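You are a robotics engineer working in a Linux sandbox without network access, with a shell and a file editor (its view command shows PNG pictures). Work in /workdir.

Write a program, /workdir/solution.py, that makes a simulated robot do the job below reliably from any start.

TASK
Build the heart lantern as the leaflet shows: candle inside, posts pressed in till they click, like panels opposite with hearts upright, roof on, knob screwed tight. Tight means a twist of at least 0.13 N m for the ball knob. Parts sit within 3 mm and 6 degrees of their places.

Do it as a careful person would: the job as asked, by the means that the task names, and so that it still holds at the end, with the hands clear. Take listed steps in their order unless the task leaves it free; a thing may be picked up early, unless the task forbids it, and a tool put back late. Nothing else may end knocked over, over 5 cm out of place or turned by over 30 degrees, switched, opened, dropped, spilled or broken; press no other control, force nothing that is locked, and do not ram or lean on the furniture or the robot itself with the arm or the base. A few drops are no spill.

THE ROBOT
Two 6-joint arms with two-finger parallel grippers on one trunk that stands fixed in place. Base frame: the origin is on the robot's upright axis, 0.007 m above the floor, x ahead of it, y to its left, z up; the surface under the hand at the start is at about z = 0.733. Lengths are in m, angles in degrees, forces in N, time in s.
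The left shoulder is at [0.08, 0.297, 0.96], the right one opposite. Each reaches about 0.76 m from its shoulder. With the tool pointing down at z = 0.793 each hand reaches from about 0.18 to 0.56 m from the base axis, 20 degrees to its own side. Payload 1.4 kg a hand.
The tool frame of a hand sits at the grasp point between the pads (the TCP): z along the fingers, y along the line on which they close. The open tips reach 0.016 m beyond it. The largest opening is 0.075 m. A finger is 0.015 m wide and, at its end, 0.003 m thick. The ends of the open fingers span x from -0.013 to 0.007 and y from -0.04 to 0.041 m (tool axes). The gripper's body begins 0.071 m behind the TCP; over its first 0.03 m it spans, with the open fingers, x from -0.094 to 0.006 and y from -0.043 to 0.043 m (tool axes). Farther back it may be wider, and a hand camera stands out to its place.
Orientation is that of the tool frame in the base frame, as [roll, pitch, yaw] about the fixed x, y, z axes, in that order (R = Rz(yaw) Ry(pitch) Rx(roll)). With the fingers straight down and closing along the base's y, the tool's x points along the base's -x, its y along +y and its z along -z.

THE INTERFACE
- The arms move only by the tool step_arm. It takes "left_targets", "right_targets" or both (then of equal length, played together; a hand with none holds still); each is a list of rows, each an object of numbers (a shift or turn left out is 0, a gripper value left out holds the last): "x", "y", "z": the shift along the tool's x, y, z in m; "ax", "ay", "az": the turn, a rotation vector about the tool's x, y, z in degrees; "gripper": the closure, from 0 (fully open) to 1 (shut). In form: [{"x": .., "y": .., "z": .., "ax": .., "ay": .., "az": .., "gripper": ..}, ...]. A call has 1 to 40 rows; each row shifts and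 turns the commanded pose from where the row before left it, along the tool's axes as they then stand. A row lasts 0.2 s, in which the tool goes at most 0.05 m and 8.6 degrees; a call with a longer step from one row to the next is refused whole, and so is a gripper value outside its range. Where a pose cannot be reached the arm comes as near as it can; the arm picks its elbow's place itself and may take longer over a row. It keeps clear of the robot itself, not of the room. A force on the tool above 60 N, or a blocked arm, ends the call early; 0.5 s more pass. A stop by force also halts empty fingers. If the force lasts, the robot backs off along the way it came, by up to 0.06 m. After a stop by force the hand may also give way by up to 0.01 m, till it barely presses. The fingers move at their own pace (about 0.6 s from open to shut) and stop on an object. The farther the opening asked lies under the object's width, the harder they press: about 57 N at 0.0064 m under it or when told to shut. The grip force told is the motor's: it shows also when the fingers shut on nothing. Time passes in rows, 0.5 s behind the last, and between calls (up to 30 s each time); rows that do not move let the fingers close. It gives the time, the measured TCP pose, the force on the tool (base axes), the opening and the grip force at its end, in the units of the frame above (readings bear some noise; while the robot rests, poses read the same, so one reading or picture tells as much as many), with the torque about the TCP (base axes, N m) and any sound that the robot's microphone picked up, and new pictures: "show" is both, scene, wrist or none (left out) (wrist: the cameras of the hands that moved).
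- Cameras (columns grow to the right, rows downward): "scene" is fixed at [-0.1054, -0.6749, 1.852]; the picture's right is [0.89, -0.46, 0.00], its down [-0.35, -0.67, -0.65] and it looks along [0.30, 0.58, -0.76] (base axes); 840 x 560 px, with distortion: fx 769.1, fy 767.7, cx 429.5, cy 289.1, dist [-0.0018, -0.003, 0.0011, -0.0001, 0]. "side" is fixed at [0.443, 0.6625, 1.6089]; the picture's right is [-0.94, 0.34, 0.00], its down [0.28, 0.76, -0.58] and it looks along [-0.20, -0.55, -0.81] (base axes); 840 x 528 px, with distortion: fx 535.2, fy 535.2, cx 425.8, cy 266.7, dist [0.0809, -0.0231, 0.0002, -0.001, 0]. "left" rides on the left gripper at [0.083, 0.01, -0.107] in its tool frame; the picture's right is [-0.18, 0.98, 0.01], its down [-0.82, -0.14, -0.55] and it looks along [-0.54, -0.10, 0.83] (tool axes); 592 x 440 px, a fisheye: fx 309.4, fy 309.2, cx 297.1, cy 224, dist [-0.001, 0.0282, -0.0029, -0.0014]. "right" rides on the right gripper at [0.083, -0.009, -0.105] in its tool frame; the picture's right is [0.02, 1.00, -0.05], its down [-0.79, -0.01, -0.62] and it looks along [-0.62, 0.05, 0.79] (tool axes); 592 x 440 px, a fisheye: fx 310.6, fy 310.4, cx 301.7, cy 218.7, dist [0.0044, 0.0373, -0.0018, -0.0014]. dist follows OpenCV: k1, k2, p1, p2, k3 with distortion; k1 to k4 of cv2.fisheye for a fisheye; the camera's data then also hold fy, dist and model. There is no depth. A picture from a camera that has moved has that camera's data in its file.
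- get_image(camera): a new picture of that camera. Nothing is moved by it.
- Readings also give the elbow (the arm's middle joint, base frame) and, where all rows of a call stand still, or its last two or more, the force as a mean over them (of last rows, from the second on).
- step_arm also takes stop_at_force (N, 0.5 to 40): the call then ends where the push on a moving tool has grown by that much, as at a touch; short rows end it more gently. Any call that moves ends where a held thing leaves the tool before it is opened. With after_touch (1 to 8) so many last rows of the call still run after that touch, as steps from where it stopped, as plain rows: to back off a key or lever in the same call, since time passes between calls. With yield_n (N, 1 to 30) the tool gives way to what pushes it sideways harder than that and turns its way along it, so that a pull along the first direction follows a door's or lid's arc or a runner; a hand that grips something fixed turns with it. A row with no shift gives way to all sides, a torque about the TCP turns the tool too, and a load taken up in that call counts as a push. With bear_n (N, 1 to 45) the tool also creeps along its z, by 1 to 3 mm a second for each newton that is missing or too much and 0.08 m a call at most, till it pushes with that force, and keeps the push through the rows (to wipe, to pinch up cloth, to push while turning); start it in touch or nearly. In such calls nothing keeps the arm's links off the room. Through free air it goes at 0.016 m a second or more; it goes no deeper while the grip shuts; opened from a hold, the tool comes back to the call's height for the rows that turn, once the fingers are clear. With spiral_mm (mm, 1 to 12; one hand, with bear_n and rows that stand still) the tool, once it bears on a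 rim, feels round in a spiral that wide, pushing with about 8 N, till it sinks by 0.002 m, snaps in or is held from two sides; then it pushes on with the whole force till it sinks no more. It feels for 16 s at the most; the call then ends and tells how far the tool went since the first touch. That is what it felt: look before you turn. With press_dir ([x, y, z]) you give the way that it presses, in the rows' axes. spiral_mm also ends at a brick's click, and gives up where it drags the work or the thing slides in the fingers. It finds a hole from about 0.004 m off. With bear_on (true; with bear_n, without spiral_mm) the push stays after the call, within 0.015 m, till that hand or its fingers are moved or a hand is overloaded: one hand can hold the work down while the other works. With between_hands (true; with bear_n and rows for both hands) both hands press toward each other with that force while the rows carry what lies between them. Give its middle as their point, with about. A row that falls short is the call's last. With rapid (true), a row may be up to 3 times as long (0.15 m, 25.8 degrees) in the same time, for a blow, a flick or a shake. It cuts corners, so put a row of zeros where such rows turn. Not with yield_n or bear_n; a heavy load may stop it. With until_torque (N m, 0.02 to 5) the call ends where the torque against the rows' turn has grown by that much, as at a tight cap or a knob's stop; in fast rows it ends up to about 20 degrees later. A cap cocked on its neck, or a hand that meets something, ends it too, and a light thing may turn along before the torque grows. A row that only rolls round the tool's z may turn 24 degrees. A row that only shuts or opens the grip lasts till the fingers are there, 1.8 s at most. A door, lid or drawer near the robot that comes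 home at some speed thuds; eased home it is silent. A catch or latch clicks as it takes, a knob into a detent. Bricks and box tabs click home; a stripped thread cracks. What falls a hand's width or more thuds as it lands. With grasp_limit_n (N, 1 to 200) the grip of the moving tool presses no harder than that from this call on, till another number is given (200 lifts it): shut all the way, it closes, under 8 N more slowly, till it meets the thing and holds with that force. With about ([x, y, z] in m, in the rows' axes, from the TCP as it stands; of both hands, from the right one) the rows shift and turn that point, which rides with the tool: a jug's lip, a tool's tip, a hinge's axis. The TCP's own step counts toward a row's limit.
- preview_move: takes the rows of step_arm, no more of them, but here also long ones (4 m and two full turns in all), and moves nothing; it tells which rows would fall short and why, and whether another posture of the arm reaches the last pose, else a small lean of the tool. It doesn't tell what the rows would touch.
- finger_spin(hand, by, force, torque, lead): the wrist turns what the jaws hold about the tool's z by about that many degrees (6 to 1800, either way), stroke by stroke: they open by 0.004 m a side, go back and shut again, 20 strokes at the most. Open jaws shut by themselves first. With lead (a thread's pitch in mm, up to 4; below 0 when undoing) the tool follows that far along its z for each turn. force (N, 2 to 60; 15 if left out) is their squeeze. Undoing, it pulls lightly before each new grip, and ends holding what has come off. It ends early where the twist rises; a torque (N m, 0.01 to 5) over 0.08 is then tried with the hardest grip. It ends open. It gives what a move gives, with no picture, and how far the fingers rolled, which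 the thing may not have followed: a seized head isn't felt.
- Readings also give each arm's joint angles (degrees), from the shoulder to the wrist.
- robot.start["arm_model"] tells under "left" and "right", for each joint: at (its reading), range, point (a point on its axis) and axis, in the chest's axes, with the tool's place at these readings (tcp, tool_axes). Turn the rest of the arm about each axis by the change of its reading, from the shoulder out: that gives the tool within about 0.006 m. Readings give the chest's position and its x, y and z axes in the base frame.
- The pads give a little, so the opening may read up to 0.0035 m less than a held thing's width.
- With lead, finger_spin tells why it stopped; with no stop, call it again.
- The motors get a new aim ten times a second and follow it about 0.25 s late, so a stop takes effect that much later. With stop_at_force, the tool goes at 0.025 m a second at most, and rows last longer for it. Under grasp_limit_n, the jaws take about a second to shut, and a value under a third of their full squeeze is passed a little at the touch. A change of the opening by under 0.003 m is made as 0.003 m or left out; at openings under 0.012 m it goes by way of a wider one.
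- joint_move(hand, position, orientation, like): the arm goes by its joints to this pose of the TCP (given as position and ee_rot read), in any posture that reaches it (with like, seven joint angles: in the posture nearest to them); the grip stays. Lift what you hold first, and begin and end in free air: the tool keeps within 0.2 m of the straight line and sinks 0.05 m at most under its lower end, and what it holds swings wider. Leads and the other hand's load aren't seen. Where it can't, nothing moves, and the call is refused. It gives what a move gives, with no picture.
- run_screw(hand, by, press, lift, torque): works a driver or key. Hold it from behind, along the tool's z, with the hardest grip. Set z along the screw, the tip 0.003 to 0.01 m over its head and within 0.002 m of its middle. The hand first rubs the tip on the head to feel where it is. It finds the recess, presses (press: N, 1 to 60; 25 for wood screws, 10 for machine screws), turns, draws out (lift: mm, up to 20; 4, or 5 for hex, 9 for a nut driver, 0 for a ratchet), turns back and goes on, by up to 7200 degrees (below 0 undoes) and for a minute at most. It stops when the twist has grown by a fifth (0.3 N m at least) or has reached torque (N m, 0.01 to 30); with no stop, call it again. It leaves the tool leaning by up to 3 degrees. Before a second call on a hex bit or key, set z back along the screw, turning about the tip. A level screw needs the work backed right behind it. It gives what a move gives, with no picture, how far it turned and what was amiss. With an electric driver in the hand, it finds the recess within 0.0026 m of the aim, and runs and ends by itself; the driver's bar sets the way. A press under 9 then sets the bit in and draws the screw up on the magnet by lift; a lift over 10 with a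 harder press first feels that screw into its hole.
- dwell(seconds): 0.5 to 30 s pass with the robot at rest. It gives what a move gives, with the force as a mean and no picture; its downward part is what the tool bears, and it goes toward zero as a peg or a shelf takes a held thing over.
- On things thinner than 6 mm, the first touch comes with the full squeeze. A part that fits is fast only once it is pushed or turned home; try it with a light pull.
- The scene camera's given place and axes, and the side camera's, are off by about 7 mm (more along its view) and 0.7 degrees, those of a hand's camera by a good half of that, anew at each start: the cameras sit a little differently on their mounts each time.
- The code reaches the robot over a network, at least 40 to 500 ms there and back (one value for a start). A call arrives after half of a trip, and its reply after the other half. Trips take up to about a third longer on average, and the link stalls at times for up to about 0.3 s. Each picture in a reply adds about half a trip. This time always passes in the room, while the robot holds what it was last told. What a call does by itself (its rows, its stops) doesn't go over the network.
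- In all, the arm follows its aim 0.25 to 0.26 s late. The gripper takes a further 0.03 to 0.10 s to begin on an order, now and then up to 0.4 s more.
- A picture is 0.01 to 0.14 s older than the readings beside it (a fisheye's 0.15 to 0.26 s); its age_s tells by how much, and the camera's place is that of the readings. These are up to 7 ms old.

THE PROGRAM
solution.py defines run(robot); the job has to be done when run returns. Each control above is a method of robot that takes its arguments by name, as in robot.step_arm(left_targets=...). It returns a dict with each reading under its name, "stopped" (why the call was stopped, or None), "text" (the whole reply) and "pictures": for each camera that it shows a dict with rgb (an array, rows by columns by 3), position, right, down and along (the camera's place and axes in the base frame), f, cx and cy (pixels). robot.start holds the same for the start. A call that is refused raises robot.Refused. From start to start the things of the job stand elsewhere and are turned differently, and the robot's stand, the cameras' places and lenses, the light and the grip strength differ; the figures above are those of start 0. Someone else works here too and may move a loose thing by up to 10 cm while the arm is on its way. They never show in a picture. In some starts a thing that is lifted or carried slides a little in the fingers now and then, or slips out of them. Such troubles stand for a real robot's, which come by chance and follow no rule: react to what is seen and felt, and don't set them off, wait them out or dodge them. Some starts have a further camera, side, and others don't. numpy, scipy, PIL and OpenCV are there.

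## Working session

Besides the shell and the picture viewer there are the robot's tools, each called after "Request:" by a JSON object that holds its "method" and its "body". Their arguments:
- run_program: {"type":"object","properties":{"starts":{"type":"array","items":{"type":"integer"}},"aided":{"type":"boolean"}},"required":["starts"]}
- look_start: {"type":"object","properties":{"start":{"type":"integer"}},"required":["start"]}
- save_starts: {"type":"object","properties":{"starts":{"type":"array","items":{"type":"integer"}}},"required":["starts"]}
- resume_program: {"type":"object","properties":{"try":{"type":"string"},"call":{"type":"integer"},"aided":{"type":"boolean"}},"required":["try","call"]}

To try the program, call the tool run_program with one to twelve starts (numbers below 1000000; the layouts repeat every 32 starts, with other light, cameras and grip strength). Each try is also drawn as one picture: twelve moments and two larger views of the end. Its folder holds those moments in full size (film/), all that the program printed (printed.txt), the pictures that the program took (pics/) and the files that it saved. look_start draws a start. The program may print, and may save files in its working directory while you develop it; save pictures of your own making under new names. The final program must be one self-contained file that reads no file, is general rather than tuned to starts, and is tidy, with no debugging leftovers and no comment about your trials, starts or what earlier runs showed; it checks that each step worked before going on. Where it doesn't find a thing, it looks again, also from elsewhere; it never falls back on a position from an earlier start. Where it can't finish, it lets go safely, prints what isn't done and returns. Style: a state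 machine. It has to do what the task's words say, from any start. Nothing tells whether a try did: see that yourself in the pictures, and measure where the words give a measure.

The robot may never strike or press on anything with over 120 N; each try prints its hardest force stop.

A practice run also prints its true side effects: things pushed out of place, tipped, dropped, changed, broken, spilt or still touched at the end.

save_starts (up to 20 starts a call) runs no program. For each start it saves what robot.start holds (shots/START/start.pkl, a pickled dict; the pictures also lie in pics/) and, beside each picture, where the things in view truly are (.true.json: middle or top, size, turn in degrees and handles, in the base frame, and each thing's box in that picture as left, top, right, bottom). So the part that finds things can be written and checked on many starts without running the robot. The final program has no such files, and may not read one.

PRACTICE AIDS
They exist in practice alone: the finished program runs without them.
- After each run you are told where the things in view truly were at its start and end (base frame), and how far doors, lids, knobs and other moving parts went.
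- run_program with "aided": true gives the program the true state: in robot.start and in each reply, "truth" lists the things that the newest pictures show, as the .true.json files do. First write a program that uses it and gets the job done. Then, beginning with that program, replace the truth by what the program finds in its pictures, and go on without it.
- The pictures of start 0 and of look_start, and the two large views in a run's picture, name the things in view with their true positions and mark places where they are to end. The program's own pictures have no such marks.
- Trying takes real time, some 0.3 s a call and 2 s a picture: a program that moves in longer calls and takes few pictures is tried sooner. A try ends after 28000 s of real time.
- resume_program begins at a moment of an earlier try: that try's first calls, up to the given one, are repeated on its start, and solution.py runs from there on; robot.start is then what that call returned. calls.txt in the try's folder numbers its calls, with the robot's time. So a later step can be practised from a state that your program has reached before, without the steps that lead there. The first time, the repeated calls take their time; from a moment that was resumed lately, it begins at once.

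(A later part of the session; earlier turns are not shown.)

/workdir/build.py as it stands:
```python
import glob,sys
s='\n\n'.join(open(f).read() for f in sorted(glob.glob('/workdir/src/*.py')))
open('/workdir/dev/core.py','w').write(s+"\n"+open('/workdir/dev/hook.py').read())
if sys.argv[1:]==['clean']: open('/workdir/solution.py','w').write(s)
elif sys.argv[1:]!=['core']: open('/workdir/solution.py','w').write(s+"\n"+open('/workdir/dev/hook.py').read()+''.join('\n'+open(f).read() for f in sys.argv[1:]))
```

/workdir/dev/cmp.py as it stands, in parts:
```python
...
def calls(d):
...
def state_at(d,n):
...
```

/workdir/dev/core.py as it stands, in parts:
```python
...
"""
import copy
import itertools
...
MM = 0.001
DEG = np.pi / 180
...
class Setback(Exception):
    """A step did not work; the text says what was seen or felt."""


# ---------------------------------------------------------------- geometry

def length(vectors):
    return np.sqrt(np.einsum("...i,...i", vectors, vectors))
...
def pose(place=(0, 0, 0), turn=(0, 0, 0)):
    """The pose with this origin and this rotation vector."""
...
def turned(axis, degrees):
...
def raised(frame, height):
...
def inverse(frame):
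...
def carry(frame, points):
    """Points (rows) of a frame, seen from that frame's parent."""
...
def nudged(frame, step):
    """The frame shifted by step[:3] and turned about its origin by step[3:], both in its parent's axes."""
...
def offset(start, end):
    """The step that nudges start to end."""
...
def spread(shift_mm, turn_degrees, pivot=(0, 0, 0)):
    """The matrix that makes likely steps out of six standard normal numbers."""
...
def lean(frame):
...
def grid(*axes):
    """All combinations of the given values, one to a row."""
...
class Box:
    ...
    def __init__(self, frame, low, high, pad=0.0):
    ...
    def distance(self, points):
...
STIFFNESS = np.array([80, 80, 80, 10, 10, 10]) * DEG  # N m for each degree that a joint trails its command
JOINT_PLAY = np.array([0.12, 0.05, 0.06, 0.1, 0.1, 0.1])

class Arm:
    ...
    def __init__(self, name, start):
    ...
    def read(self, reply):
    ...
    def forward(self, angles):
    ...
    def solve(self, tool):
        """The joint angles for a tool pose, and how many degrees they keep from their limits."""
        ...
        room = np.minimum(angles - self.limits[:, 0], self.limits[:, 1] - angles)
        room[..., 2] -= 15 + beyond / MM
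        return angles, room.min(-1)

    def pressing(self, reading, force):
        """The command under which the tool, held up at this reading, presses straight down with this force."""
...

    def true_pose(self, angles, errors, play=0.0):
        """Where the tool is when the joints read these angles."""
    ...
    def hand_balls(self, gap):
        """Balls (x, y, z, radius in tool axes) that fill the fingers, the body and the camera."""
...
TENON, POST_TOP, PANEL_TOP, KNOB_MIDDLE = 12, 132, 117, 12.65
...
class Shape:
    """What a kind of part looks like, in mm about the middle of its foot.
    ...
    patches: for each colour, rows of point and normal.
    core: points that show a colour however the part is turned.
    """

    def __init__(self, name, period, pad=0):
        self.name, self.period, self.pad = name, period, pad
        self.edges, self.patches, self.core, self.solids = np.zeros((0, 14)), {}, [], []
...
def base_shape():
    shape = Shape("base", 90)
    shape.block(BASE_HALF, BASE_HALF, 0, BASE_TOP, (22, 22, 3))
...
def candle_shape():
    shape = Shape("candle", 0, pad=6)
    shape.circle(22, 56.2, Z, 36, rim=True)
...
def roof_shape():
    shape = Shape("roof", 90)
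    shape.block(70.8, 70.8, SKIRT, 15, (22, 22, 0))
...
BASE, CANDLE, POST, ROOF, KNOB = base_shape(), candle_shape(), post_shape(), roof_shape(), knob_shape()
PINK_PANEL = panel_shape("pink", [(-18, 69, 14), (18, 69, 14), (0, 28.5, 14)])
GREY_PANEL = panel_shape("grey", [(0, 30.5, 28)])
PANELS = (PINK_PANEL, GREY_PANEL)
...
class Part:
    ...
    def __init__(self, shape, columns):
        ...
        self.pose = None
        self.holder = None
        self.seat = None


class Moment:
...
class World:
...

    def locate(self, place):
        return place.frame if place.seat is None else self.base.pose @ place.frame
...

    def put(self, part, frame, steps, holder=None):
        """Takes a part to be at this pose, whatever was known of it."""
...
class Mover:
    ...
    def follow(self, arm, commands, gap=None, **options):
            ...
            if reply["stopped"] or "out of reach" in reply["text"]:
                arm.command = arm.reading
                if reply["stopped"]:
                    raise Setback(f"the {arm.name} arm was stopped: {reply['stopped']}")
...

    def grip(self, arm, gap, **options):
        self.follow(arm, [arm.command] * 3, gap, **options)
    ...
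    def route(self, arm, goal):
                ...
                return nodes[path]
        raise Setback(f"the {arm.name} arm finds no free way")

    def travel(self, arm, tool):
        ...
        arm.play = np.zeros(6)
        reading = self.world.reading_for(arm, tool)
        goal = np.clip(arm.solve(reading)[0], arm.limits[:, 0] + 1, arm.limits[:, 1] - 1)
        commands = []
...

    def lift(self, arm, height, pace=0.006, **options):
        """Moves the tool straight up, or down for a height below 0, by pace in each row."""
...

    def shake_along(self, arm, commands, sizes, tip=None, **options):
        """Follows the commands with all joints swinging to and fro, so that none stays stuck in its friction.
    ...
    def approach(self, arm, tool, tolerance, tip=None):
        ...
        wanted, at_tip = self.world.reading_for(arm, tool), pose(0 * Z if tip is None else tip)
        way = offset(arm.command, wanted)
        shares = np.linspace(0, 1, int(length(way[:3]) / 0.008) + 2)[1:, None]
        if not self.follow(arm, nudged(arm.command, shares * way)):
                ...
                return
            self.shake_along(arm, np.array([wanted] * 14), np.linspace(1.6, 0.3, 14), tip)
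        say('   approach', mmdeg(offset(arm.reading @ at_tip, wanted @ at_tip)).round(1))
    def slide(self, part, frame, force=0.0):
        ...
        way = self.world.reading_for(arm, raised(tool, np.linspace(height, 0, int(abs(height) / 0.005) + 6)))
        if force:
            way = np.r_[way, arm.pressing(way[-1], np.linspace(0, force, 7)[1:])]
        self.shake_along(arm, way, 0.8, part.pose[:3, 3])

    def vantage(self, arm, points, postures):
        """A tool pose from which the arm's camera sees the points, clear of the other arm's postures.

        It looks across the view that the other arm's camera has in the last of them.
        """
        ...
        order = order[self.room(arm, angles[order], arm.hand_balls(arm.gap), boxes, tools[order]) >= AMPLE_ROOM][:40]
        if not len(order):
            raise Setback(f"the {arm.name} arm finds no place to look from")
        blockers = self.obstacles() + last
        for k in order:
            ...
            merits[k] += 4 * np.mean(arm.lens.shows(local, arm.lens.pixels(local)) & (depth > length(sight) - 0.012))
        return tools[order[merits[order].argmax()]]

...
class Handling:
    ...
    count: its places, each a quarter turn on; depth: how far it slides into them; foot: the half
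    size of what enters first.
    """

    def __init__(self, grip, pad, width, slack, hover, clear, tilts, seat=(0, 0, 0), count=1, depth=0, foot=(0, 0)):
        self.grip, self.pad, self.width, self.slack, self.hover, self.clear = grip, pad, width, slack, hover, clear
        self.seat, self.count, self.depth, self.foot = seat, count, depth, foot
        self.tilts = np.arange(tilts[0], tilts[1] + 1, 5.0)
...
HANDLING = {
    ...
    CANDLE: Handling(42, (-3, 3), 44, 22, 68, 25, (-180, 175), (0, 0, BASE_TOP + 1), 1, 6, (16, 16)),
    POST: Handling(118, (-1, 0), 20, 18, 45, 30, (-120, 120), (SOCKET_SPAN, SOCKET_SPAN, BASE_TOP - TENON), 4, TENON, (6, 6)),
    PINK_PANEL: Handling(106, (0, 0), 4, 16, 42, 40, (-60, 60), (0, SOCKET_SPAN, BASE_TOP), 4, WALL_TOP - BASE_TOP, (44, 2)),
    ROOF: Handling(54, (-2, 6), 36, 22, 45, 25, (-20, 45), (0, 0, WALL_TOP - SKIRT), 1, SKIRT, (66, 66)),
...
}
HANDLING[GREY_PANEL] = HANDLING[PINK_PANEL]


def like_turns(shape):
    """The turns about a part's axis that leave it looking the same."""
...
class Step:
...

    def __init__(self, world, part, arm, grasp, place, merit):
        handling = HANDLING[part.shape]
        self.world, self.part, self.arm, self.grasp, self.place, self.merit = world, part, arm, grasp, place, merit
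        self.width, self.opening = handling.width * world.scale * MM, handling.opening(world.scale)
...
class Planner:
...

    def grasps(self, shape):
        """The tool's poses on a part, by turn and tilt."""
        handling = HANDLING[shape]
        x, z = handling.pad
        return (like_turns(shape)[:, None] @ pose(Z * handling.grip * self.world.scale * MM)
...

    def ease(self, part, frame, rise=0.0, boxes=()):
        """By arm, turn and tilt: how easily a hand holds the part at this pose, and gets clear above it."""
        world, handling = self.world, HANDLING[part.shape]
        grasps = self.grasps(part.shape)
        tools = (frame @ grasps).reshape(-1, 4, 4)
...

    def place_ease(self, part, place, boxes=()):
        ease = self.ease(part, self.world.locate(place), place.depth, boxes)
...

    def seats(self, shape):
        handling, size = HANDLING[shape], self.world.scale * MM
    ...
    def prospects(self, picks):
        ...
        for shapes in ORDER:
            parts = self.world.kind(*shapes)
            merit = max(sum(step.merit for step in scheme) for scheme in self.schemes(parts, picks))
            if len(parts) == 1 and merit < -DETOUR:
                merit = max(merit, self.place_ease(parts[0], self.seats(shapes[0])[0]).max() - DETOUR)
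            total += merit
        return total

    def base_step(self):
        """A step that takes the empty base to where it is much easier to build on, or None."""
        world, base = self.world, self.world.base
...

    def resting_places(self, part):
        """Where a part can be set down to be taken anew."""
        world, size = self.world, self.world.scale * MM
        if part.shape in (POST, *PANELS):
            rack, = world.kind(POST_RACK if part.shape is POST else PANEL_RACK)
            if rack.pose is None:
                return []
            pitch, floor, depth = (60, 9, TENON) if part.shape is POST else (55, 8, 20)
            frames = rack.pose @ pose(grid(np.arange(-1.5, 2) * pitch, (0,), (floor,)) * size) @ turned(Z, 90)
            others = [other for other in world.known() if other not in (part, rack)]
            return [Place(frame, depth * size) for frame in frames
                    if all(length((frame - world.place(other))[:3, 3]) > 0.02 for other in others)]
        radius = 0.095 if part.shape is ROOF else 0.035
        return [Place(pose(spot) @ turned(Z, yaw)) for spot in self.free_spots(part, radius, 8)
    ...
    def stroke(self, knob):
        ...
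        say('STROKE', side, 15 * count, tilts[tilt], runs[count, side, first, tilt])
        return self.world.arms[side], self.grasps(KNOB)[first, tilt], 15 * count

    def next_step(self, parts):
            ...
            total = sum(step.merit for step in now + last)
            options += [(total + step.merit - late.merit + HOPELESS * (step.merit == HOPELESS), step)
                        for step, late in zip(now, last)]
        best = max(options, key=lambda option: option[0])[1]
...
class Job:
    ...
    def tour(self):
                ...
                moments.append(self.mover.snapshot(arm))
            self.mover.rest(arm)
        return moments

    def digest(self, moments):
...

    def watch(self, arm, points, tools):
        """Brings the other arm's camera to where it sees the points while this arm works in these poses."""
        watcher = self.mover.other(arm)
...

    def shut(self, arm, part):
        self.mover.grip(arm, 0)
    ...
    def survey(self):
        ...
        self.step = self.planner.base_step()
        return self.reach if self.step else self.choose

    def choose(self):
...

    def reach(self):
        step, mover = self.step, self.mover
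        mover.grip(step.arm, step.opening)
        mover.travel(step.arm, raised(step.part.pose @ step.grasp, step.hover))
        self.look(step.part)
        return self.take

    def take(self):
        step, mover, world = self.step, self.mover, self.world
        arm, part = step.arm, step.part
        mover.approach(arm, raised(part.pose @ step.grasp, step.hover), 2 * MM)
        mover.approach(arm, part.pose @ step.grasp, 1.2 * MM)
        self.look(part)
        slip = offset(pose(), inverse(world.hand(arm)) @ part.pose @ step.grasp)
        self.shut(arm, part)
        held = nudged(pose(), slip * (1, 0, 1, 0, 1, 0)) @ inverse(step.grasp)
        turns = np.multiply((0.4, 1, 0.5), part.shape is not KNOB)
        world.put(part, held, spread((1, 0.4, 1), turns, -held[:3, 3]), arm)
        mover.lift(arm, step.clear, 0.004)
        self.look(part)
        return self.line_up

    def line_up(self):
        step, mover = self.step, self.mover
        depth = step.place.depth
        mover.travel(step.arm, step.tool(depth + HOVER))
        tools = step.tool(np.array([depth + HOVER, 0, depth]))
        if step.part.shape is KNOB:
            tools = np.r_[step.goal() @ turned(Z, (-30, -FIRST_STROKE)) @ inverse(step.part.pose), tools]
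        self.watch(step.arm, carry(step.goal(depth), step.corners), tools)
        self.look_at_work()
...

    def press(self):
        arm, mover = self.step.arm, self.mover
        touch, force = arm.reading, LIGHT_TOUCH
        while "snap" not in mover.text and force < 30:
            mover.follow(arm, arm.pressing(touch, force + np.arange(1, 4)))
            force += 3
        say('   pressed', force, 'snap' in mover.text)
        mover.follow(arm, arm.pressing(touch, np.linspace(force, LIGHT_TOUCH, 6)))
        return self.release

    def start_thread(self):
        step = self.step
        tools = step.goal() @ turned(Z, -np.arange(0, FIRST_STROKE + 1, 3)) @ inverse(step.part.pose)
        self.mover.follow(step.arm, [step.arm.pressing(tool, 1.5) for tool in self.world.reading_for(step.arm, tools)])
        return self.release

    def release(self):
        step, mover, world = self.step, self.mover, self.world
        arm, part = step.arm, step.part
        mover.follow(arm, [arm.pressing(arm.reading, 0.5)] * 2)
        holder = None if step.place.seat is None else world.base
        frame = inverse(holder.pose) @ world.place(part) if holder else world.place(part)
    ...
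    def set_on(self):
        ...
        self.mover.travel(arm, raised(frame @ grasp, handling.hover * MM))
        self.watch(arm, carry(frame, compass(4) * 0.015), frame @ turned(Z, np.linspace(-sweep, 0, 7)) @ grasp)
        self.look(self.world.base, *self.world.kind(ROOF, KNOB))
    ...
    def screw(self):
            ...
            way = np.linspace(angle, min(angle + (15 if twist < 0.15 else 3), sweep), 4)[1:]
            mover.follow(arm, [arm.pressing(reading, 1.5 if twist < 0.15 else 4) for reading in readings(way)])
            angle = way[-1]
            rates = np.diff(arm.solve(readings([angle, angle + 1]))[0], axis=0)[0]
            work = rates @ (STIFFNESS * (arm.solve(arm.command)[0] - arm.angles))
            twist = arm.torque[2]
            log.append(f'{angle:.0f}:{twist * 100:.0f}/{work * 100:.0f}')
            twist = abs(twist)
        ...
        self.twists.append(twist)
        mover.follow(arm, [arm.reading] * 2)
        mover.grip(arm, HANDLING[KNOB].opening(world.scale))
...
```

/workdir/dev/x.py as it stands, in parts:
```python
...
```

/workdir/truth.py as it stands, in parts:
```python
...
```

```bash
cd /workdir && export OMP_NUM_THREADS=1 OPENBLAS_NUM_THREADS=1 && cat > /tmp/a.py <<'EOF'
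import sys,glob,re; sys.path.insert(0,'/workdir/dev')
from cmp import *
j,out=load('runs/026_start3/x4.pkl'); w=j.world; a=j.arms[1]
core.JOINT_PLAY[:]=1.5,3,6,3,2,2
for tag,m in [out[i] for i in (9,13,24,25,26,28,29,30,31,34,44)]:
    S=w.saved(m); res=[]
    for p0 in [(0,0,0,0,0,0),(1,0,0,0,0,0),(1,.5,-.8,.2,0,0),(1.2,1,-1.6,.4,0,0),(1.5,.5,-.8,.2,0,0)]:
        w.restore(S,m); m.play[a]=np.array(p0,float)
        ag=w.fit([m],(10,8,6,4,3,2,2)); res.append((sum(ag.values()),m.play[a],w.hand(a,m)))
    w.restore(S,m)
    s,p,T=max(res,key=lambda r:r[0]); R=turned(Z,-m.angles[a][0]); print(tag,round(s,1),p,m.angles[a].round(1)[:3],mmdeg(offset(R@w.hand(a,m),R@T)),mmdeg(offset(R@a.forward(m.angles[a]),R@T)))
print(w.errors[a])
L=calls('runs/025_start3'); print(L[0][2]['arm_model']['right'])
EOF
python3 /tmp/a.py
```

```text
shake 9.6 [ 0.26 -0.05 -0.04  0.07 -0.04  0.09] [40.  24.7 60.5] [-0.15  2.19  0.46  0.07 -0.03  0.19] [ 5.42  9.44  6.56  2.03 -2.84  0.19]
shake 10.0 [ 0.35 -0.09  0.08  0.07  0.14  0.3 ] [49.9 24.9 60.4] [-0.41  2.46  0.22 -0.   -0.01  0.01] [ 5.8  10.31  5.71  1.92 -2.75 -0.02]
fast+1 6.4 [ 0.86  1.71 -3.09  1.38 -0.24 -0.04] [39.7 51.5 32.4] [ 2.76  8.88 -0.64  0.18  0.02  1.  ] [ 8.12 14.67  4.66  2.14 -2.56  1.09]
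shake 6.4 [ 1.13  2.54 -4.71  2.18 -0.4  -0.07] [40.1 52.2 30.2] [ 3.42 11.94 -0.74  0.31  0.05  1.37] [ 8.75 17.77  4.45  2.27 -2.52  1.46]
fast-1 6.2 [ 1.32  2.47 -4.54  2.03 -0.35 -0.12] [40.2 52.8 29.5] [ 3.45 13.58 -0.9   0.24  0.01  1.58] [ 8.8  19.4   4.23  2.21 -2.55  1.66]
fast+1 5.2 [ 0.87  0.74 -1.29  0.46 -0.02  0.07] [50.  51.5 31.4] [ 1.73  8.41 -0.39  0.04 -0.09  0.82] [ 7.61 14.78  4.24  1.95 -2.59  0.91]
shake 5.2 [ 1.13  1.13 -2.05  0.87  0.    0.06] [50.  51.8 30.9] [ 2.06 10.87 -0.35  0.02 -0.05  1.08] [ 7.93 17.24  4.22  1.94 -2.55  1.16]
fast-1 4.9 [ 1.29  1.76 -3.31  1.46 -0.21 -0.05] [50.3 52.6 28.7] [ 2.65 12.97 -0.24  0.14 -0.06  1.44] [ 8.46 19.36  4.31  2.06 -2.54  1.54]
shake 5.2 [ 1.03  0.75 -1.28  0.43  0.06  0.14] [49.9 51.6 30.7] [ 1.87  9.73 -0.45 -0.   -0.12  0.88] [ 7.7  16.11  4.19  1.91 -2.62  0.98]
slow1 6.3 [ 0.92  1.95 -3.56  1.62 -0.19 -0.01] [43.4 51.2 31.4] [ 2.94  9.41 -0.63  0.15  0.02  1.02] [ 8.38 15.45  4.55  2.09 -2.52  1.13]
slow0.5 6.2 [ 1.05  2.58 -4.83  2.18 -0.34 -0.14] [42.6 52.2 29.4] [ 3.53 10.97 -0.48  0.22 -0.02  1.32] [ 8.94 16.97  4.59  2.17 -2.57  1.42]
[-0.3  -0.08 -0.51 -2.32 -2.35  0.59 -0.07  0.22 -0.14 -0.01 -0.01 -0.07  0.45  0.37  0.18  0.08  0.07 -0.04 -0.   -0.    0.   -0.   -0.01 -0.    0.    0.    0.    0.   -0.    0.  ]
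{'at': [-2.47, -9.44, 0.0, 107.35, 82.41, 89.69, -2.91], 'range': [[-148.0, 173.0], [-88.0, 118.0], [0.0, 0.0], [2.0, 175.0], [-88.0, 88.0], [2.0, 178.0], [-118.0, 118.0]], 'point': [[0.06, -0.3, -0.0409], [0.08, -0.3008, 0.0], [0.08, -0.3008, 0.0], [0.0367, -0.299, 0.2604], [0.2874, -0.3098, 0.2861], [0.3265, -0.3115, 0.2119], [0.2868, -0.3096, 0.1768]], 'axis': [[0.0, 0.0, 1.0], [0.0431, 0.9991, 0.0], [0.0, 0.0, 0.0], [0.0431, 0.9991, 0.0], [0.0431, 0.9991, 0.0], [-0.9991, 0.0431, 0.0055], [-0.0052, 0.0056, -1.0]], 'slides': [False, False, False, False, False, False, False], 'tcp': [0.2421, -0.3092, 0.0461], 'tool_axes': [[-1.0, -0.0078, 0.0052], [-0.0078, 1.0, 0.0056], [-0.0052, 0.0056, -1.0]]}
```

```bash
cd /workdir && cat > dev/x4.py <<'EOF'
def _run(robot):
    job=resume('/workdir/runs/025_start3/st/247_choose.pkl'); mover,world=job.mover,job.world; arm=job.arms[1]; out=[]
    near=np.array([44,25,60,72,105,43.])
    mover.travel(arm,arm.true_pose(near,world.errors[arm]))
    def go(q,pace=3):
        a=arm.solve(arm.command)[0]; mover.follow(arm,[*arm.forward(np.linspace(a,q,int(length(q-a)/pace)+2)[1:]),arm.forward(q)])
    def shot(tag): out.append((tag,mover.snapshot(arm)))
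    for j2,j3 in [(25,60),(30,56),(35,52),(40,48),(44,44),(47,40),(50,36),(53,32),(56,28),(59,24),(62,20),(53,32),(45,32),(37,32),(29,32),(29,40),(29,48),(40,55),(48,50),(53,42)]:
        go(np.array([44,j2,j3,min(162-j2-j3,85),105,43.])); shot('')
    dump((job,out),'x4.pkl')
EOF
python3 build.py dev/x4.py; cat > /tmp/a.py <<'EOF'
import sys,glob,re; sys.path.insert(0,'/workdir/dev')
from cmp import *
j,out=load(sys.argv[1]); w=j.world; a=j.arms[1]
core.JOINT_PLAY[:]=1.5,3,6,3,2,2
p=np.zeros(6)
for tag,m in out:
    S=w.saved(m); res=[]
    for p0 in [p,(0,0,0,0,0,0),(.5,0,0,0,0,0),(1,.5,-.8,.2,0,0),(1.5,.5,-.8,.2,0,0)]:
        w.restore(S,m); m.play[a]=np.array(p0,float)
        ag=w.fit([m],(10,8,6,4,3,2,2)); res.append((sum(ag.values()),m.play[a],w.hand(a,m)))
    w.restore(S,m)
    s,p,T=max(res,key=lambda r:r[0]); R=turned(Z,-m.angles[a][0]); print(tag,round(s,1),m.angles[a].round(1)[:4],mmdeg(offset(R@w.hand(a,m),R@T)).round(1))
EOF
```

```text
(no output)
```

Request:
{"method": "resume_program", "body": {"try": "025_start3", "call": 247}}

```text
start 3: the program ran to its end; ended at 575 s after 61 calls; force stops 0; side effects: none; picture: runs/027_start3/film.png
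truly, at the start (base frame, m): lantern base middle [0.414, -0.138, 0.765], turned -128.0 degrees; flameless candle middle [0.542, -0.157, 0.791], turned 54.0 degrees; lantern panel middle [0.491, 0.189, 0.817], turned 173.0 degrees; lantern panel middle [0.478, 0.107, 0.817], turned -174.0 degrees; lantern panel middle [0.472, 0.024, 0.817], turned 173.0 degrees; lantern panel middle [0.478, 0.079, 0.817], turned 173.0 degrees; lantern roof middle [0.278, -0.47, 0.786], turned 110.0 degrees; lantern post middle [0.438, -0.462, 0.825], turned -107.0 degrees; lantern post middle [0.456, -0.405, 0.825], turned -11.0 degrees; lantern post middle [0.473, -0.347, 0.825], turned 162.0 degrees; lantern post middle [0.491, -0.289, 0.825], turned 67.0 degrees; ball knob middle [0.307, -0.05, 0.764], turned 29.0 degrees; post rack middle [0.464, -0.376, 0.76], turned 73.0 degrees; lantern project board middle [0.416, -0.137, 0.746], turned -101.0 degrees; panel rack middle [0.481, 0.106, 0.764], turned -97.0 degrees
truly, at the end (base frame, m): lantern base middle [0.414, -0.138, 0.765], turned -128.0 degrees; flameless candle middle [0.414, -0.137, 0.815], turned 101.0 degrees; lantern panel middle [0.491, 0.189, 0.817], turned 173.0 degrees; lantern panel middle [0.478, 0.107, 0.817], turned -174.0 degrees; lantern panel middle [0.472, 0.024, 0.817], turned 173.0 degrees; lantern panel middle [0.478, 0.079, 0.817], turned 173.0 degrees; lantern roof middle [0.278, -0.47, 0.786], turned 110.0 degrees; lantern post middle [0.405, -0.067, 0.828], turned -39.0 degrees; lantern post middle [0.485, -0.129, 0.828], turned 142.0 degrees; lantern post middle [0.422, -0.208, 0.828], turned 52.0 degrees; lantern post middle [0.343, -0.146, 0.828], turned -38.0 degrees; ball knob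 middle [0.307, -0.05, 0.764], turned 29.0 degrees; panel rack middle [0.481, 0.106, 0.764], turned -97.0 degrees; lantern project board middle [0.416, -0.137, 0.746], turned -101.0 degrees; lantern leaflet middle [0.708, -0.197, 0.869], turned -96.0 degrees
```

```bash
cd /workdir && export OMP_NUM_THREADS=1 OPENBLAS_NUM_THREADS=1 && python3 /tmp/a.py runs/027_start3/x4.pkl
```

```text
 10.3 [43.8 25.2 59.5 77.2] [-0.3  1.2  0.3  0.  -0.1 -0. ]
 10.2 [43.9 29.8 56.1 76.6] [-0.3  1.4  0.2 -0.  -0.  -0. ]
 10.1 [44.  34.8 51.9 75.5] [-0.6  1.1  0.3  0.  -0.1 -0. ]
 9.5 [44.1 39.2 49.2 73.9] [-0.4  0.8  0.3  0.1 -0.  -0. ]
 9.3 [44.  43.1 45.4 73.6] [-0.7  1.5  0.3  0.  -0.   0. ]
 8.7 [44.1 46.6 40.5 74.7] [-0.8  1.2  0.4  0.  -0.1 -0. ]
 8.1 [43.8 49.8 36.2 75.8] [ 0.7  4.4  0.2  0.1 -0.   0.4]
 7.8 [43.4 52.7 32.2 76.9] [ 2.5  7.8 -0.6  0.1 -0.   0.8]
 7.5 [43.8 55.1 29.1 77.6] [ 3.8 11.4 -0.8  0.1  0.   1.2]
 3.6 [43.9 58.5 24.4 78.8] [-0.5 12.4  0.6  0.6 -0.8  2.2]
 3.8 [43.7 61.8 20.1 79.9] [ 1.8 13.7  1.   1.  -0.8  2.7]
 7.6 [44.4 53.2 32.6 76.8] [ 2.2 10.3 -0.5  0.1  0.   1.1]
 9.3 [44.3 45.5 31.6 85.2] [ 2.3  9.  -0.1  0.1 -0.   1. ]
 9.0 [44.1 38.8 29.4 86.2] [ 2.5  8.   0.3  0.2 -0.   1.1]
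 5.1 [43.9 29.6 31.6 85.3] [ 0.   2.3  1.4  0.3 -0.1  0.4]
 9.3 [44.1 29.2 38.9 85.1] [-0.2  2.4  1.2  0.1 -0.2  0.1]
 10.0 [44.  28.8 48.5 84.5] [ 0.   3.   0.5  0.  -0.1  0.1]
 9.3 [44.1 39.8 54.5 67.3] [-0.6  2.7  0.4  0.  -0.1  0.2]
 7.1 [44.1 47.5 50.7 63.9] [-0.7  3.  -0.   0.   0.   0.2]
 6.8 [44.1 52.1 43.6 66. ] [-0.7  3.   0.1  0.  -0.1  0.1]
```

```bash
cd /workdir && export OMP_NUM_THREADS=1 OPENBLAS_NUM_THREADS=1
cat > /tmp/a.py <<'EOF'
import sys,glob,re; sys.path.insert(0,'/workdir/dev')
from cmp import *
d='runs/025_start0'; L=calls(d); j=state_at(d,245); a=j.arms[1]; a.read(L[245][2])
for f in (0,15,18,20.5,21.5,22.5):
    c=a.pressing(a.reading,f); q,m=a.solve(c); B=a.hand_balls(a.gap); P=carry(c,B[:,:3]); dd=PLATFORM.distance(P)-B[:,3]; print(f,c[:3,3],q,m,dd.min()/MM,B[dd.argmin()]/MM)
def weight(d,n,k):
    L=calls(d); j=state_at(d,n); a=j.arms[k]; q=a.angles; lag=a.solve(a.command)[0]-q
    u=a.solve(a.pressing(a.reading,-1.))[0]-q; print(j.step.part.shape.name,round(j.world.scale,2),lag,u,round(lag@u/(u@u),2))
weight('runs/025_start0',80,0); weight('runs/025_start2',433,1); weight('runs/025_start0',115,0); weight('runs/025_start2',79,0);weight('runs/025_start2',116,1);weight('runs/025_start2',156,1);weight('runs/025_start2',279,0)
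EOF
python3 /tmp/a.py; cat t24.py
```

```text
0 [0.33 0.2  0.88] [ 65.18  53.18  52.81  46.05 111.46  40.5 ] 35.809640809836715 52.68865345911134 [  85.41   -7.78 -123.79   23.  ]
15 [0.3  0.15 0.8 ] [ 65.18  59.04  56.41  53.14 108.85  40.28] 34.85575683542099 3.25254491669057 [  85.41   -7.78 -123.79   23.  ]
18 [0.29 0.14 0.79] [ 65.18  60.21  57.13  54.56 108.33  40.24] 33.43671570728023 -4.938808212472588 [  85.41   -7.78 -123.79   23.  ]
20.5 [0.28 0.13 0.78] [ 65.18  61.19  57.73  55.75 107.9   40.2 ] 32.25417139143396 -11.090644423803235 [  85.41   -7.78 -123.79   23.  ]
21.5 [0.28 0.13 0.77] [ 65.18  61.58  57.97  56.22 107.73  40.19] 31.781151162751826 -13.259055256488123 [  85.41   -7.78 -123.79   23.  ]
22.5 [0.28 0.12 0.77] [ 65.18  61.97  58.21  56.69 107.55  40.17] 31.30812952413757 -15.124060440986591 [  85.41   -7.78 -123.79   23.  ]
base 1.05 [ 0.12 -0.94 -0.6  -0.3   0.53 -0.06] [-0.   -0.24 -0.15 -0.09  0.01 -0.  ] 3.91
roof 0.98 [-0.04 -0.74 -0.33 -0.06  0.14  0.02] [-0.   -0.28 -0.2  -0.12  0.02  0.  ] 2.12
candle 1.05 [-0.09  0.05  0.21 -0.52  0.13  0.18] [-0.   -0.24 -0.17 -0.13  0.01  0.  ] 0.2
candle 0.98 [-0.06 -0.42 -0.14  0.09 -0.02 -0.07] [-0.   -0.31 -0.18 -0.05  0.03 -0.01] 1.15
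post 0.98 [-0.03 -0.04 -0.39  0.3  -0.02  0.18] [ 0.   -0.34 -0.2  -0.16  0.01  0.01] 0.25
post 0.98 [ 0.03 -0.23 -0.11  0.04  0.03  0.01] [ 0.   -0.29 -0.19 -0.07 -0.05  0.01] 0.64
pink panel 0.98 [ 0.   -0.12 -0.16 -0.07  0.03 -0.11] [-0.   -0.29 -0.21 -0.26  0.12 -0.01] 0.44
import sys; sys.path.insert(0,'/workdir/dev')
from cmp import *
class R: pass
def fake(s,seed=0):
    r=R(); r.start=start(s); j=Job(r); w=j.world; tr=truth(s); rng=np.random.default_rng(seed+s)
    by=lambda k:[t for t in tr if tname(t)==k]
    b=by('base')[0]; w.scale=b['size'][0]/.136; w.level=tpose(b)[2,3]
    pools={}
    for p in w.parts:
        n=p.shape.name; k=n if 'rack' in n else n.split()[-1]
        if k not in pools: pools[k]=by(k); rng.shuffle(pools[k])
        if not pools[k]: return None
        p.pose=tpose(pools[k].pop())
        if k=='knob': p.pose[2,3]=w.level
    bd=by('board')
    if not bd: return None
    h=np.r_[bd[0]['size'][:2],0]/2; w.board=Box(pose((*bd[0]['centre'][:2],w.level))@turned(Z,bd[0]['yaw']),-h,h)
    for a in j.arms: w.errors[a]=ERROR_MEAN+ERROR_SIZE*.8*rng.standard_normal(30)*(seed>0)
    return j
if __name__=='__main__':
  for s in eval(sys.argv[1]):
    j=fake(s,int(sys.argv[2])); out=[]
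    if j is None: print(s,'incomplete'); continue
    w=j.world; core.say=lambda *a: out.append(str(a[1])) if a[0]!='PLAN' else 0; t=time.time()
    st=j.planner.base_step(); out.append(f'{time.time()-t:.0f}s')
    if st: out.append(f'MOVE{w.base.pose[:2,3]}>{st.goal()[:2,3]}{st.merit:.1f}'); w.base.pose=st.goal()
    for sh in ORDER:
        for k in range(7):
            parts=w.kind(*sh)
            if all(p.seat is not None for p in parts): break
            try: st=j.planner.next_step(parts)
            except Setback as e: out.append('FAIL-'+sh[0].name); [(setattr(p,'pose',q.frame),setattr(p,'holder',w.base)) for p,q in zip([p for p in parts if p.seat is None],j.planner.free_seats(parts))]; break
            p=st.part; p.pose=st.place.frame; p.seat=st.place.seat; p.holder=None if p.seat is None else w.base
            g=st.grasp; tilt=round(np.arctan2(-g[2,0],-g[2,2])/DEG)
            out.append(f"{'RELAY-' if p.seat is None else ''}{p.shape.name.split()[-1][:2]}{st.arm.name[0].upper()}{tilt}"+(f'({st.merit:.1f})' if st.merit<-.7 else ''))
    print(s,*out,f'{time.time()-t:.0f}s',flush=True)
```

```bash
cd /workdir && export OMP_NUM_THREADS=1 OPENBLAS_NUM_THREADS=1 && cat > /tmp/e.py <<'EOF'
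from ed import *
sub('room[..., 2] -= 15 + beyond / MM','room[..., 2] = np.minimum(room[..., 2] - 15, angles[..., 2] - LEAST_ELBOW) - beyond / MM')
sub('''JOINT_PLAY = np.array''','''LEAST_ELBOW = 40  # an arm that is stretched further strays far from its readings
JOINT_PLAY = np.array''')
span('    def pressing(self, reading, force):','    def true_pose','')
sub('''    def put(self, part, frame, steps, holder=None):''','''    def load(self, arm):
        """The part that the arm holds, or None."""
        return next((part for part in self.parts if part.holder is arm), None)

    def command_for(self, arm, reading, force=0.0):
        """The command under which the soft arm carries its load at this reading and presses down with the force."""
        angles, part = arm.solve(reading)[0], self.load(arm)
        heights = arm.true_pose(angles[..., None, :] + np.eye(7, 6) * 0.01, self.errors[arm])[..., 2, 3]
        sag = (heights[..., 6:] - heights[..., :6]) / (0.01 * DEG) / STIFFNESS
        force = np.asarray(force)[..., None] - (part.shape.weight * self.scale ** 3 if part else 0)
        return reading @ inverse(arm.forward(angles)) @ arm.forward(angles + force * sag)

    def put(self, part, frame, steps, holder=None):''')
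sub('''    def __init__(self, name, period, pad=0):
        self.name, self.period, self.pad = name, period, pad''','''    def __init__(self, name, period, pad=0, weight=0.2):
        self.name, self.period, self.pad, self.weight = name, period, pad, weight''')
sub('''    core: points that show a colour however the part is turned.
''','''    core: points that show a colour however the part is turned.
    period: the least turn that leaves it looking the same (0 if it is round); weight: in N.
''')
sub('Shape("base", 90)','Shape("base", 90, weight=3.1)')
sub('Shape("roof", 90)','Shape("roof", 90, weight=2.1)')
sub('Shape("candle", 0, pad=6)','Shape("candle", 0, pad=6, weight=0.6)')
sub('''                arm.command = arm.reading
                if reply["stopped"]:''','''                self.slacken(arm)
                if reply["stopped"]:''')
sub('''    def grip(self, arm, gap, **options):''','''    def slacken(self, arm):
        """Makes the arm's reading its command, after a move that ended at an unknown one."""
        arm.command = arm.reading
        self.call("joint_move", hand=arm.name, position=arm.command[:3, 3].tolist(),
                  orientation=Rotation.from_matrix(arm.command[:3, :3]).as_euler("xyz", degrees=True).tolist(),
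                  like=np.insert(arm.angles, 2, 0).tolist())

    def grip(self, arm, gap, **options):''')
sub('''        reading = self.world.reading_for(arm, tool)
        goal = np.clip(arm.solve(reading)[0],''','''        command = self.world.command_for(arm, self.world.reading_for(arm, tool))
        goal = np.clip(arm.solve(command)[0],''')
span('    def lift(self, arm, height','    def shake_along','''    def lift(self, arm, height):
        """Moves the tool straight up from where it is."""
        readings = raised(arm.reading, np.linspace(0, height, int(height / 0.005) + 2))
        self.follow(arm, self.world.command_for(arm, readings))

    def bearable(self, arm, reading, force, boxes=()):
        """Whether the command for pressing down with this force stays clear of joint limits and the robot itself."""
        commands = self.world.command_for(arm, reading, force)
        angles, margins = arm.solve(commands)
        return (margins > 0) & (self.room(arm, angles, arm.hand_balls(0.02), [PLATFORM, TRUNK, *boxes], commands) > 5 * MM)

''')
sub('''        way = offset(arm.command, wanted)
''','''        command = self.world.command_for(arm, wanted)
        way = offset(arm.command, command)
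''')
sub('np.array([wanted] * 14)','np.array([command] * 14)')
sub('''        if force:
            way = np.r_[way, arm.pressing(way[-1], np.linspace(0, force, 7)[1:])]
        self.shake_along(arm, way, 0.8, part.pose[:3, 3])''','''        commands = self.world.command_for(arm, way)
        if force:
            commands = np.r_[commands, self.world.command_for(arm, way[-1], np.linspace(0, force, 7)[1:])]
        self.shake_along(arm, commands, 0.8, part.pose[:3, 3])''')
sub('''    def vantage(self, arm, points, postures):
        """A tool pose from which the arm's camera sees the points, clear of the other arm's postures.

        It looks across''','''    def vantages(self, arm, points, postures):
        """Tool poses, the best first, from which the arm's camera sees the points, clear of the other arm's postures.

        They look across''')
sub('''        if not len(order):
            raise Setback(f"the {arm.name} arm finds no place to look from")
''','')
sub('''        return tools[order[merits[order].argmax()]]''','''        return tools[order[np.argsort(-merits[order])]]

    def watch(self, arm, points, tools):
        """Brings the other arm's camera, if it can, to where it sees the points while this arm works in these poses."""
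        watcher = self.other(arm)
        for tool in self.vantages(watcher, points, arm.solve(tools)[0])[:12:2]:
            with contextlib.suppress(NoWay):
                return self.travel(watcher, tool)
        return None''')
sub('raise Setback(f"the {arm.name} arm finds no free way")','say("NOWAY", arm.name)\n        raise NoWay(f"the {arm.name} arm finds no free way")')
sub('''import copy''','''import contextlib
import copy''')
sub('''the text says what was seen or felt."""
''','''the text says what was seen or felt."""


class NoWay(Setback):
    """An arm cannot get somewhere through free air, and has not moved."""
''')
span('''    def watch(self, arm, points, tools):
        """Brings the other arm's camera to''','    def shut(','')
sub('self.watch(step.arm','mover.watch(step.arm')
sub('self.watch(arm','self.mover.watch(arm')
# planner
sub('''size of what enters first.
''','''size of what enters first; push: the force in N with which it may have to be pressed there.
''')
sub('''depth=0, foot=(0, 0)):''','''depth=0, foot=(0, 0),
                 push=0):''')
sub('''self.foot = seat, count, depth, foot''','''self.foot, self.push = seat, count, depth, foot, push''')
sub('''BASE_TOP - TENON), 4, TENON, (6, 6)),''','''BASE_TOP - TENON), 4, TENON,
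                   (6, 6), push=21),''')
sub('''HANDLING[GREY_PANEL] = HANDLING[PINK_PANEL]
''','''HANDLING[GREY_PANEL] = HANDLING[PINK_PANEL]
# A post that slides in the pads before it clicks is held with its top against the palm.
PALM = Handling(POST_TOP, (-20, -65), 20, 20, 100, 0, (5, 25), push=51)
''')
sub('''    def __init__(self, world, part, arm, grasp, place, merit):
        handling = HANDLING[part.shape]
''','''    def __init__(self, world, part, arm, grasp, place, merit, handling):
        self.handling = handling
''')
sub('''    def grasps(self, shape):
        """The tool's poses on a part, by turn and tilt."""
        handling = HANDLING[shape]
''','''    def grasps(self, shape, handling):
        """The tool's poses on a part, by turn and tilt."""
''')
sub('''    def ease(self, part, frame, rise=0.0, boxes=()):''','''    def ease(self, part, frame, rise=0.0, boxes=(), handling=None):''')
sub('''        world, handling = self.world, HANDLING[part.shape]
        grasps = self.grasps(part.shape)''','''        world, handling = self.world, handling or HANDLING[part.shape]
        grasps = self.grasps(part.shape, handling)''')
span('    def place_ease(self','    def seats(self','''    def place_ease(self, part, place, boxes=(), handling=None):
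        """The same at a place, with the turning or pressing that is to be done there."""
        frame, handling = self.world.locate(place), handling or HANDLING[part.shape]
        eases = self.ease(part, frame, place.depth, boxes, handling)
        if place.seat is not None and part.shape is KNOB:
            strokes = np.minimum.accumulate([np.roll(eases, count, 1) for count in range(10)])
            return strokes[FIRST_STROKE // 15] + 0.1 * strokes.mean(0)
        if place.seat is not None and handling.push:
            tools = frame @ self.grasps(part.shape, handling)
            for arm, ease in zip(self.world.arms, eases):
                alive = ease > HOPELESS
                for share in (0.7, 1) if alive.any() else ():
                    ease[alive] -= 0.02 * handling.push * ~self.mover.bearable(arm, tools[alive], share * handling.push)
        return eases

    def step(self, part, pick, place, ease, handling=None):
        """The best step for a part, given how easily it is picked and how easily it is placed."""
        handling = handling or HANDLING[part.shape]
        merits = pick.max(1) + ease.max(1) - np.minimum(((handling.tilts - 15) / 60) ** 2, 1)
        side, tilt = np.unravel_index(merits.argmax(), merits.shape)
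        first, second = pick[side, :, tilt].argmax(), ease[side, :, tilt].argmax()
        place = Place(place.frame @ like_turns(part.shape)[second - first], place.depth, place.seat)
        return Step(self.world, part, self.world.arms[side], self.grasps(part.shape, handling)[first, tilt], place,
                    max(merits.max(), HOPELESS), handling)

    def palm_step(self, post):
        place = Place(post.pose, 0, post.seat)
        ease = self.place_ease(post, place, handling=PALM)
        step = self.step(post, ease, place, ease, PALM)
        if step.merit == HOPELESS:
            raise Setback("no arm can press the post with its palm")
        say('PLAN palm', step.arm.name, 'seat', place.seat, 'tilt', round(180 - lean(step.grasp)), round(step.merit, 2))
        return step

''')
sub('self.grasps(KNOB)[first, tilt]','self.grasps(KNOB, HANDLING[KNOB])[first, tilt]')
sub('''    def resting_places(self, part):
        """Where a part can be set down to be taken anew."""
        world, size = self.world, self.world.scale * MM
        if part.shape in (POST, *PANELS):
            rack, = world.kind(POST_RACK if part.shape is POST else PANEL_RACK)
            if rack.pose is None:
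                return []
            pitch, floor, depth = (60, 9, TENON) if part.shape is POST else (55, 8, 20)
            frames = rack.pose @ pose(grid(np.arange(-1.5, 2) * pitch, (0,), (floor,)) * size) @ turned(Z, 90)
            others = [other for other in world.known() if other not in (part, rack)]
            return [Place(frame, depth * size) for frame in frames
                    if all(length((frame - world.place(other))[:3, 3]) > 0.02 for other in others)]
''','''    def slots(self, part):
        """The places in the rack for this kind of part."""
        rack, size = self.world.rack(part), self.world.scale * MM
        if rack is None:
            return []
        pitch, floor, depth = (60, 9, TENON) if part.shape is POST else (55, 8, 20)
        frames = rack.pose @ pose(grid(np.arange(-1.5, 2) * pitch, (0,), (floor,)) * size) @ turned(Z, 90)
        return [Place(frame, depth * size) for frame in frames]

    def wobbly(self, part):
        """Whether it is a panel that stands on its edge outside the slots, where a jolt would topple it."""
        return part.shape in PANELS and all(length((slot.frame - part.pose)[:3, 3]) > 0.015 for slot in self.slots(part))

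    def resting_places(self, part):
        """Where a part can be set down to be taken anew."""
        if part.shape in (POST, *PANELS):
            others = [other for other in self.world.known() if other not in (part, self.world.rack(part))]
            return [slot for slot in self.slots(part)
                    if all(length((slot.frame - self.world.place(other))[:3, 3]) > 0.02 for other in others)]
''')
sub('''            options += [(total + step.merit - late.merit + HOPELESS * (step.merit == HOPELESS), step)
                        for step, late in zip(now, last)]''','''            options += [(total + step.merit - late.merit + 2 * self.wobbly(step.part)
                         + HOPELESS * (step.merit == HOPELESS), step) for step, late in zip(now, last)]''')
sub('''    def locate(self, place):''','''    def rack(self, part):
        """The rack for this kind of part, if there is one and it has been found."""
        shape = {POST: POST_RACK, PINK_PANEL: PANEL_RACK, GREY_PANEL: PANEL_RACK}.get(part.shape)
        return next((rack for rack in self.known() if rack.shape is shape), None)

    def locate(self, place):''')
sub('''        self.holder = None
        self.seat = None
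''','''        self.holder = None
        self.seat = None
        self.fast = shape not in (POST, KNOB)  # a post has yet to click, the knob to be tightened
''')
# job
sub('''            parts = self.world.kind(*shapes)
            if any(part.seat is None for part in parts):
                self.step''','''            parts = self.world.kind(*shapes)
            for part in parts:
                if part.seat is not None and not part.fast:
                    if part.shape is KNOB:
                        return self.set_on
                    self.step = self.planner.palm_step(part)
                    return self.reach
            if any(part.seat is None for part in parts):
                self.step''')
sub('''                return self.reach
        return self.set_on''','''                return self.reach
        return None''')
span('''    def reach(self):''','''    def line_up''','''    def reach(self):
        step, mover = self.step, self.mover
        mover.grip(step.arm, step.opening)
        mover.travel(step.arm, raised(self.world.place(step.part) @ step.grasp, step.hover))
        self.look(step.part)
        return self.take

    def take(self):
        step, mover, world = self.step, self.mover, self.world
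        arm, part = step.arm, step.part
        mover.approach(arm, raised(world.place(part) @ step.grasp, step.hover), 2 * MM)
        for _ in range(3):
            mover.approach(arm, world.place(part) @ step.grasp, 1.2 * MM)
            self.look(part)
            slip = offset(pose(), inverse(world.hand(arm)) @ world.place(part) @ step.grasp)
            say('   slip', mmdeg(slip).round(1))
            if length(slip[:3] * (0.6, 1, 0.6)) < 2 * MM:
                break
        self.shut(arm, part)
        if step.handling is PALM:
            mover.text = ""
            return self.press
        held = nudged(pose(), slip * (1, 0, 1, 0, 1, 0)) @ inverse(step.grasp)
        turns = np.multiply((0.4, 1, 0.5), part.shape is not KNOB)
        world.put(part, held, spread((1, 0.4, 1), turns, -held[:3, 3]), arm)
        mover.lift(arm, step.clear)
        self.look(part)
        return self.line_up

''')
span('''    def press(self):''','''    def release''','''    def press(self):
        step, mover, world = self.step, self.mover, self.world
        arm, other, touch = step.arm, mover.other(step.arm), step.arm.reading
        force = 3
        while ("snap" not in mover.text and force < step.handling.push
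               and mover.bearable(arm, touch, [force + 3], mover.arm_boxes(other, other.angles))):
            mover.follow(arm, world.command_for(arm, touch, force + np.arange(1, 4)))
            force += 3
            say('      ', force, arm.force, mmdeg(offset(touch, arm.reading)).round(1))
        say('   pressed', force, 'snap' in mover.text)
        mover.follow(arm, world.command_for(arm, touch, np.arange(force, 2, -3)))
        step.part.fast = "snap" in mover.text
        return self.release

    def start_thread(self):
        step, world = self.step, self.world
        tools = step.goal() @ turned(Z, -np.arange(0, FIRST_STROKE + 1, 3)) @ inverse(step.part.pose)
        self.mover.follow(step.arm, world.command_for(step.arm, world.reading_for(step.arm, tools), 1.5))
        return self.release

''')
sub('mover.follow(arm, [arm.pressing(arm.reading, 0.5)] * 2)','mover.follow(arm, [arm.reading] * 2)')
sub('''[arm.pressing(reading, 1.5 if twist < 0.15 else 4) for reading in readings(way)]''','world.command_for(arm, readings(way), 1.5 if twist < 0.15 else 4)')
sub('''            rates = np.diff(arm.solve(readings([angle, angle + 1]))[0], axis=0)[0]
            work = rates @ (STIFFNESS * (arm.solve(arm.command)[0] - arm.angles))
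''','')
sub("""log.append(f'{angle:.0f}:{twist * 100:.0f}/{work * 100:.0f}')""","""log.append(f'{twist * 100:.0f}')""")
sub('''            mover.rest(arm)
            return None''','''            mover.rest(arm)
            knob.fast = True
            return self.choose''')
EOF
PYTHONPATH=dev python3 /tmp/e.py; python3 build.py dev/x.py; (python3 t24.py "range(0,16)" 1 > /tmp/o1 2>&1 & python3 t24.py "range(16,32)" 1 > /tmp/o2 2>&1; wait; cat /tmp/o1 /tmp/o2 | grep -v incomplete)
```

```text
0 -21.8 -1.9 1s MOVE[0.4  0.19]>[0.4  0.17]-0.0 caL15 poR45 poR20 poL40 poL25 paL20 paL25 paL20 paL25 roL35 RELAY-knL-10 knL20 1s
2 -0.8 1.6 0s caL15 poR15 poR20 poR15 poR15 paL45 paL35 paL25 paL20 roR15 knR25 1s
3 -3.2 -0.8 0s caR15 poR15 poR15 poR15 poR15 paR40(-1.4) paL45 paR30 paR45 roR15 knR25 1s
5 -1.5 0.9 0s caL15 poR40 poR25 poR20 poL45 paL20 paL20 paL35 paL15 roL40 knR45(-0.8) 1s
6 -0.7 1.7 0s caL15 poR20 poR15 poR25 poR35 paL15 paL30 paL15 paL15 roR30 knR45 1s
7 -11.1 -1.1 0s MOVE[0.34 0.13]>[0.36 0.13]-0.0 caL-5 poL25 poR30 poR30 poR20 paL35 paL20 paL15 paL20 roL35 knL20 1s
8 -1.0 1.4 0s caL-5 poR35 poR15 poR35 poL35 paL35 paL20 paL30 paL20 roR40 knL25 1s
11 -10.1 -0.1 0s MOVE[ 0.28 -0.05]>[ 0.29 -0.02]-0.0 caL15 poR15 poR15 poR15 poR15 paL15 paL20 paL20 paL30 roR15 knR15 1s
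13 -0.7 1.7 0s caL15 poR25 poR20 poR25 poR25 paL15 paL40 paL15 paL25 roR15 knL15 1s
14 -4.5 -2.1 2s caL20 poR15 poR30 poR20 poR15 paL40(-1.8) paL50 paR60(-1.7) paL35 roR15 knR25 3s
15 -0.5 1.9 0s caL25 poR25 poR25 poR30 poR30 paL35 paL15 paL25 paL15 roR20 knL15 1s
17 -11.6 -0.8 1s MOVE[ 0.51 -0.05]>[0.43 0.  ]-0.0 caL15 poR20 poR15 poR15 poR35 paL20 paL45 paL40 paL25 roR20 knR35 1s
18 -1.5 0.9 0s caL40 poR15 poR15 poR15 poR15 paR20 paR30 paL40 paR15 roR15 knR15 1s
20 -1.3 1.1 0s caL0 poR20 poR35 poR15 poR30 paL-25(-2.1) paL15 paL20 paL30 roR30 knL30 1s
21 -1.9 0.5 0s caL15 poR40 poL55 poR25 poR45 paL25 paL50 paL40 paL20 roL30 knL40 1s
22 -1.2 1.2 0s caL15 poR15 poR15 poR30 poR20 paL20 paL20 paL15 paL15 roR25 knL15 1s
23 -12.5 -1.1 0s MOVE[ 0.48 -0.08]>[ 0.33 -0.04]-0.0 caL20 poR15 poR15 poR15 poR15 paL25 paL35 paL30 paL45 roR15 knR35 1s
24 -2.7 -0.3 0s caL15 poR45 poL45 poR40 poR25 paL15 paL25 paL15 paL35(-0.7) roL15 RELAY-knR40 knL15 1s
26 -1.2 1.2 0s caL15 poR35 poR45 poR35 poR50(-1.9) paL10 paL15 paL20 paL20 roL30 knL20 1s
27 -0.5 1.9 0s caR25 poR25 poR45 poR15 poR25 paL20 paL15 paL15 paL20 roR30 knL15 1s
28 -1.8 0.6 0s caR25 poR15 poR15 poR20 poR20 paL50 paL55(-0.8) paR50 paR25 roR15 knR40 1s
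29 -1.1 1.3 0s caR30 poR15 poR15 poR15 poR15 paL40 paR45 paL50 paL35 roR15 knR40 1s
30 -1.6 0.8 0s caL25 poR30 poR25 poR25 poR30 paL40 paR45 paL45 paR50 roR25 knR40 1s
31 -2.0 0.4 0s caL35 poR15 poR15 poR15 poR15 paR45 paR55(-0.9) paR60(-1.9) paR40 roR15 knR30 1s
```

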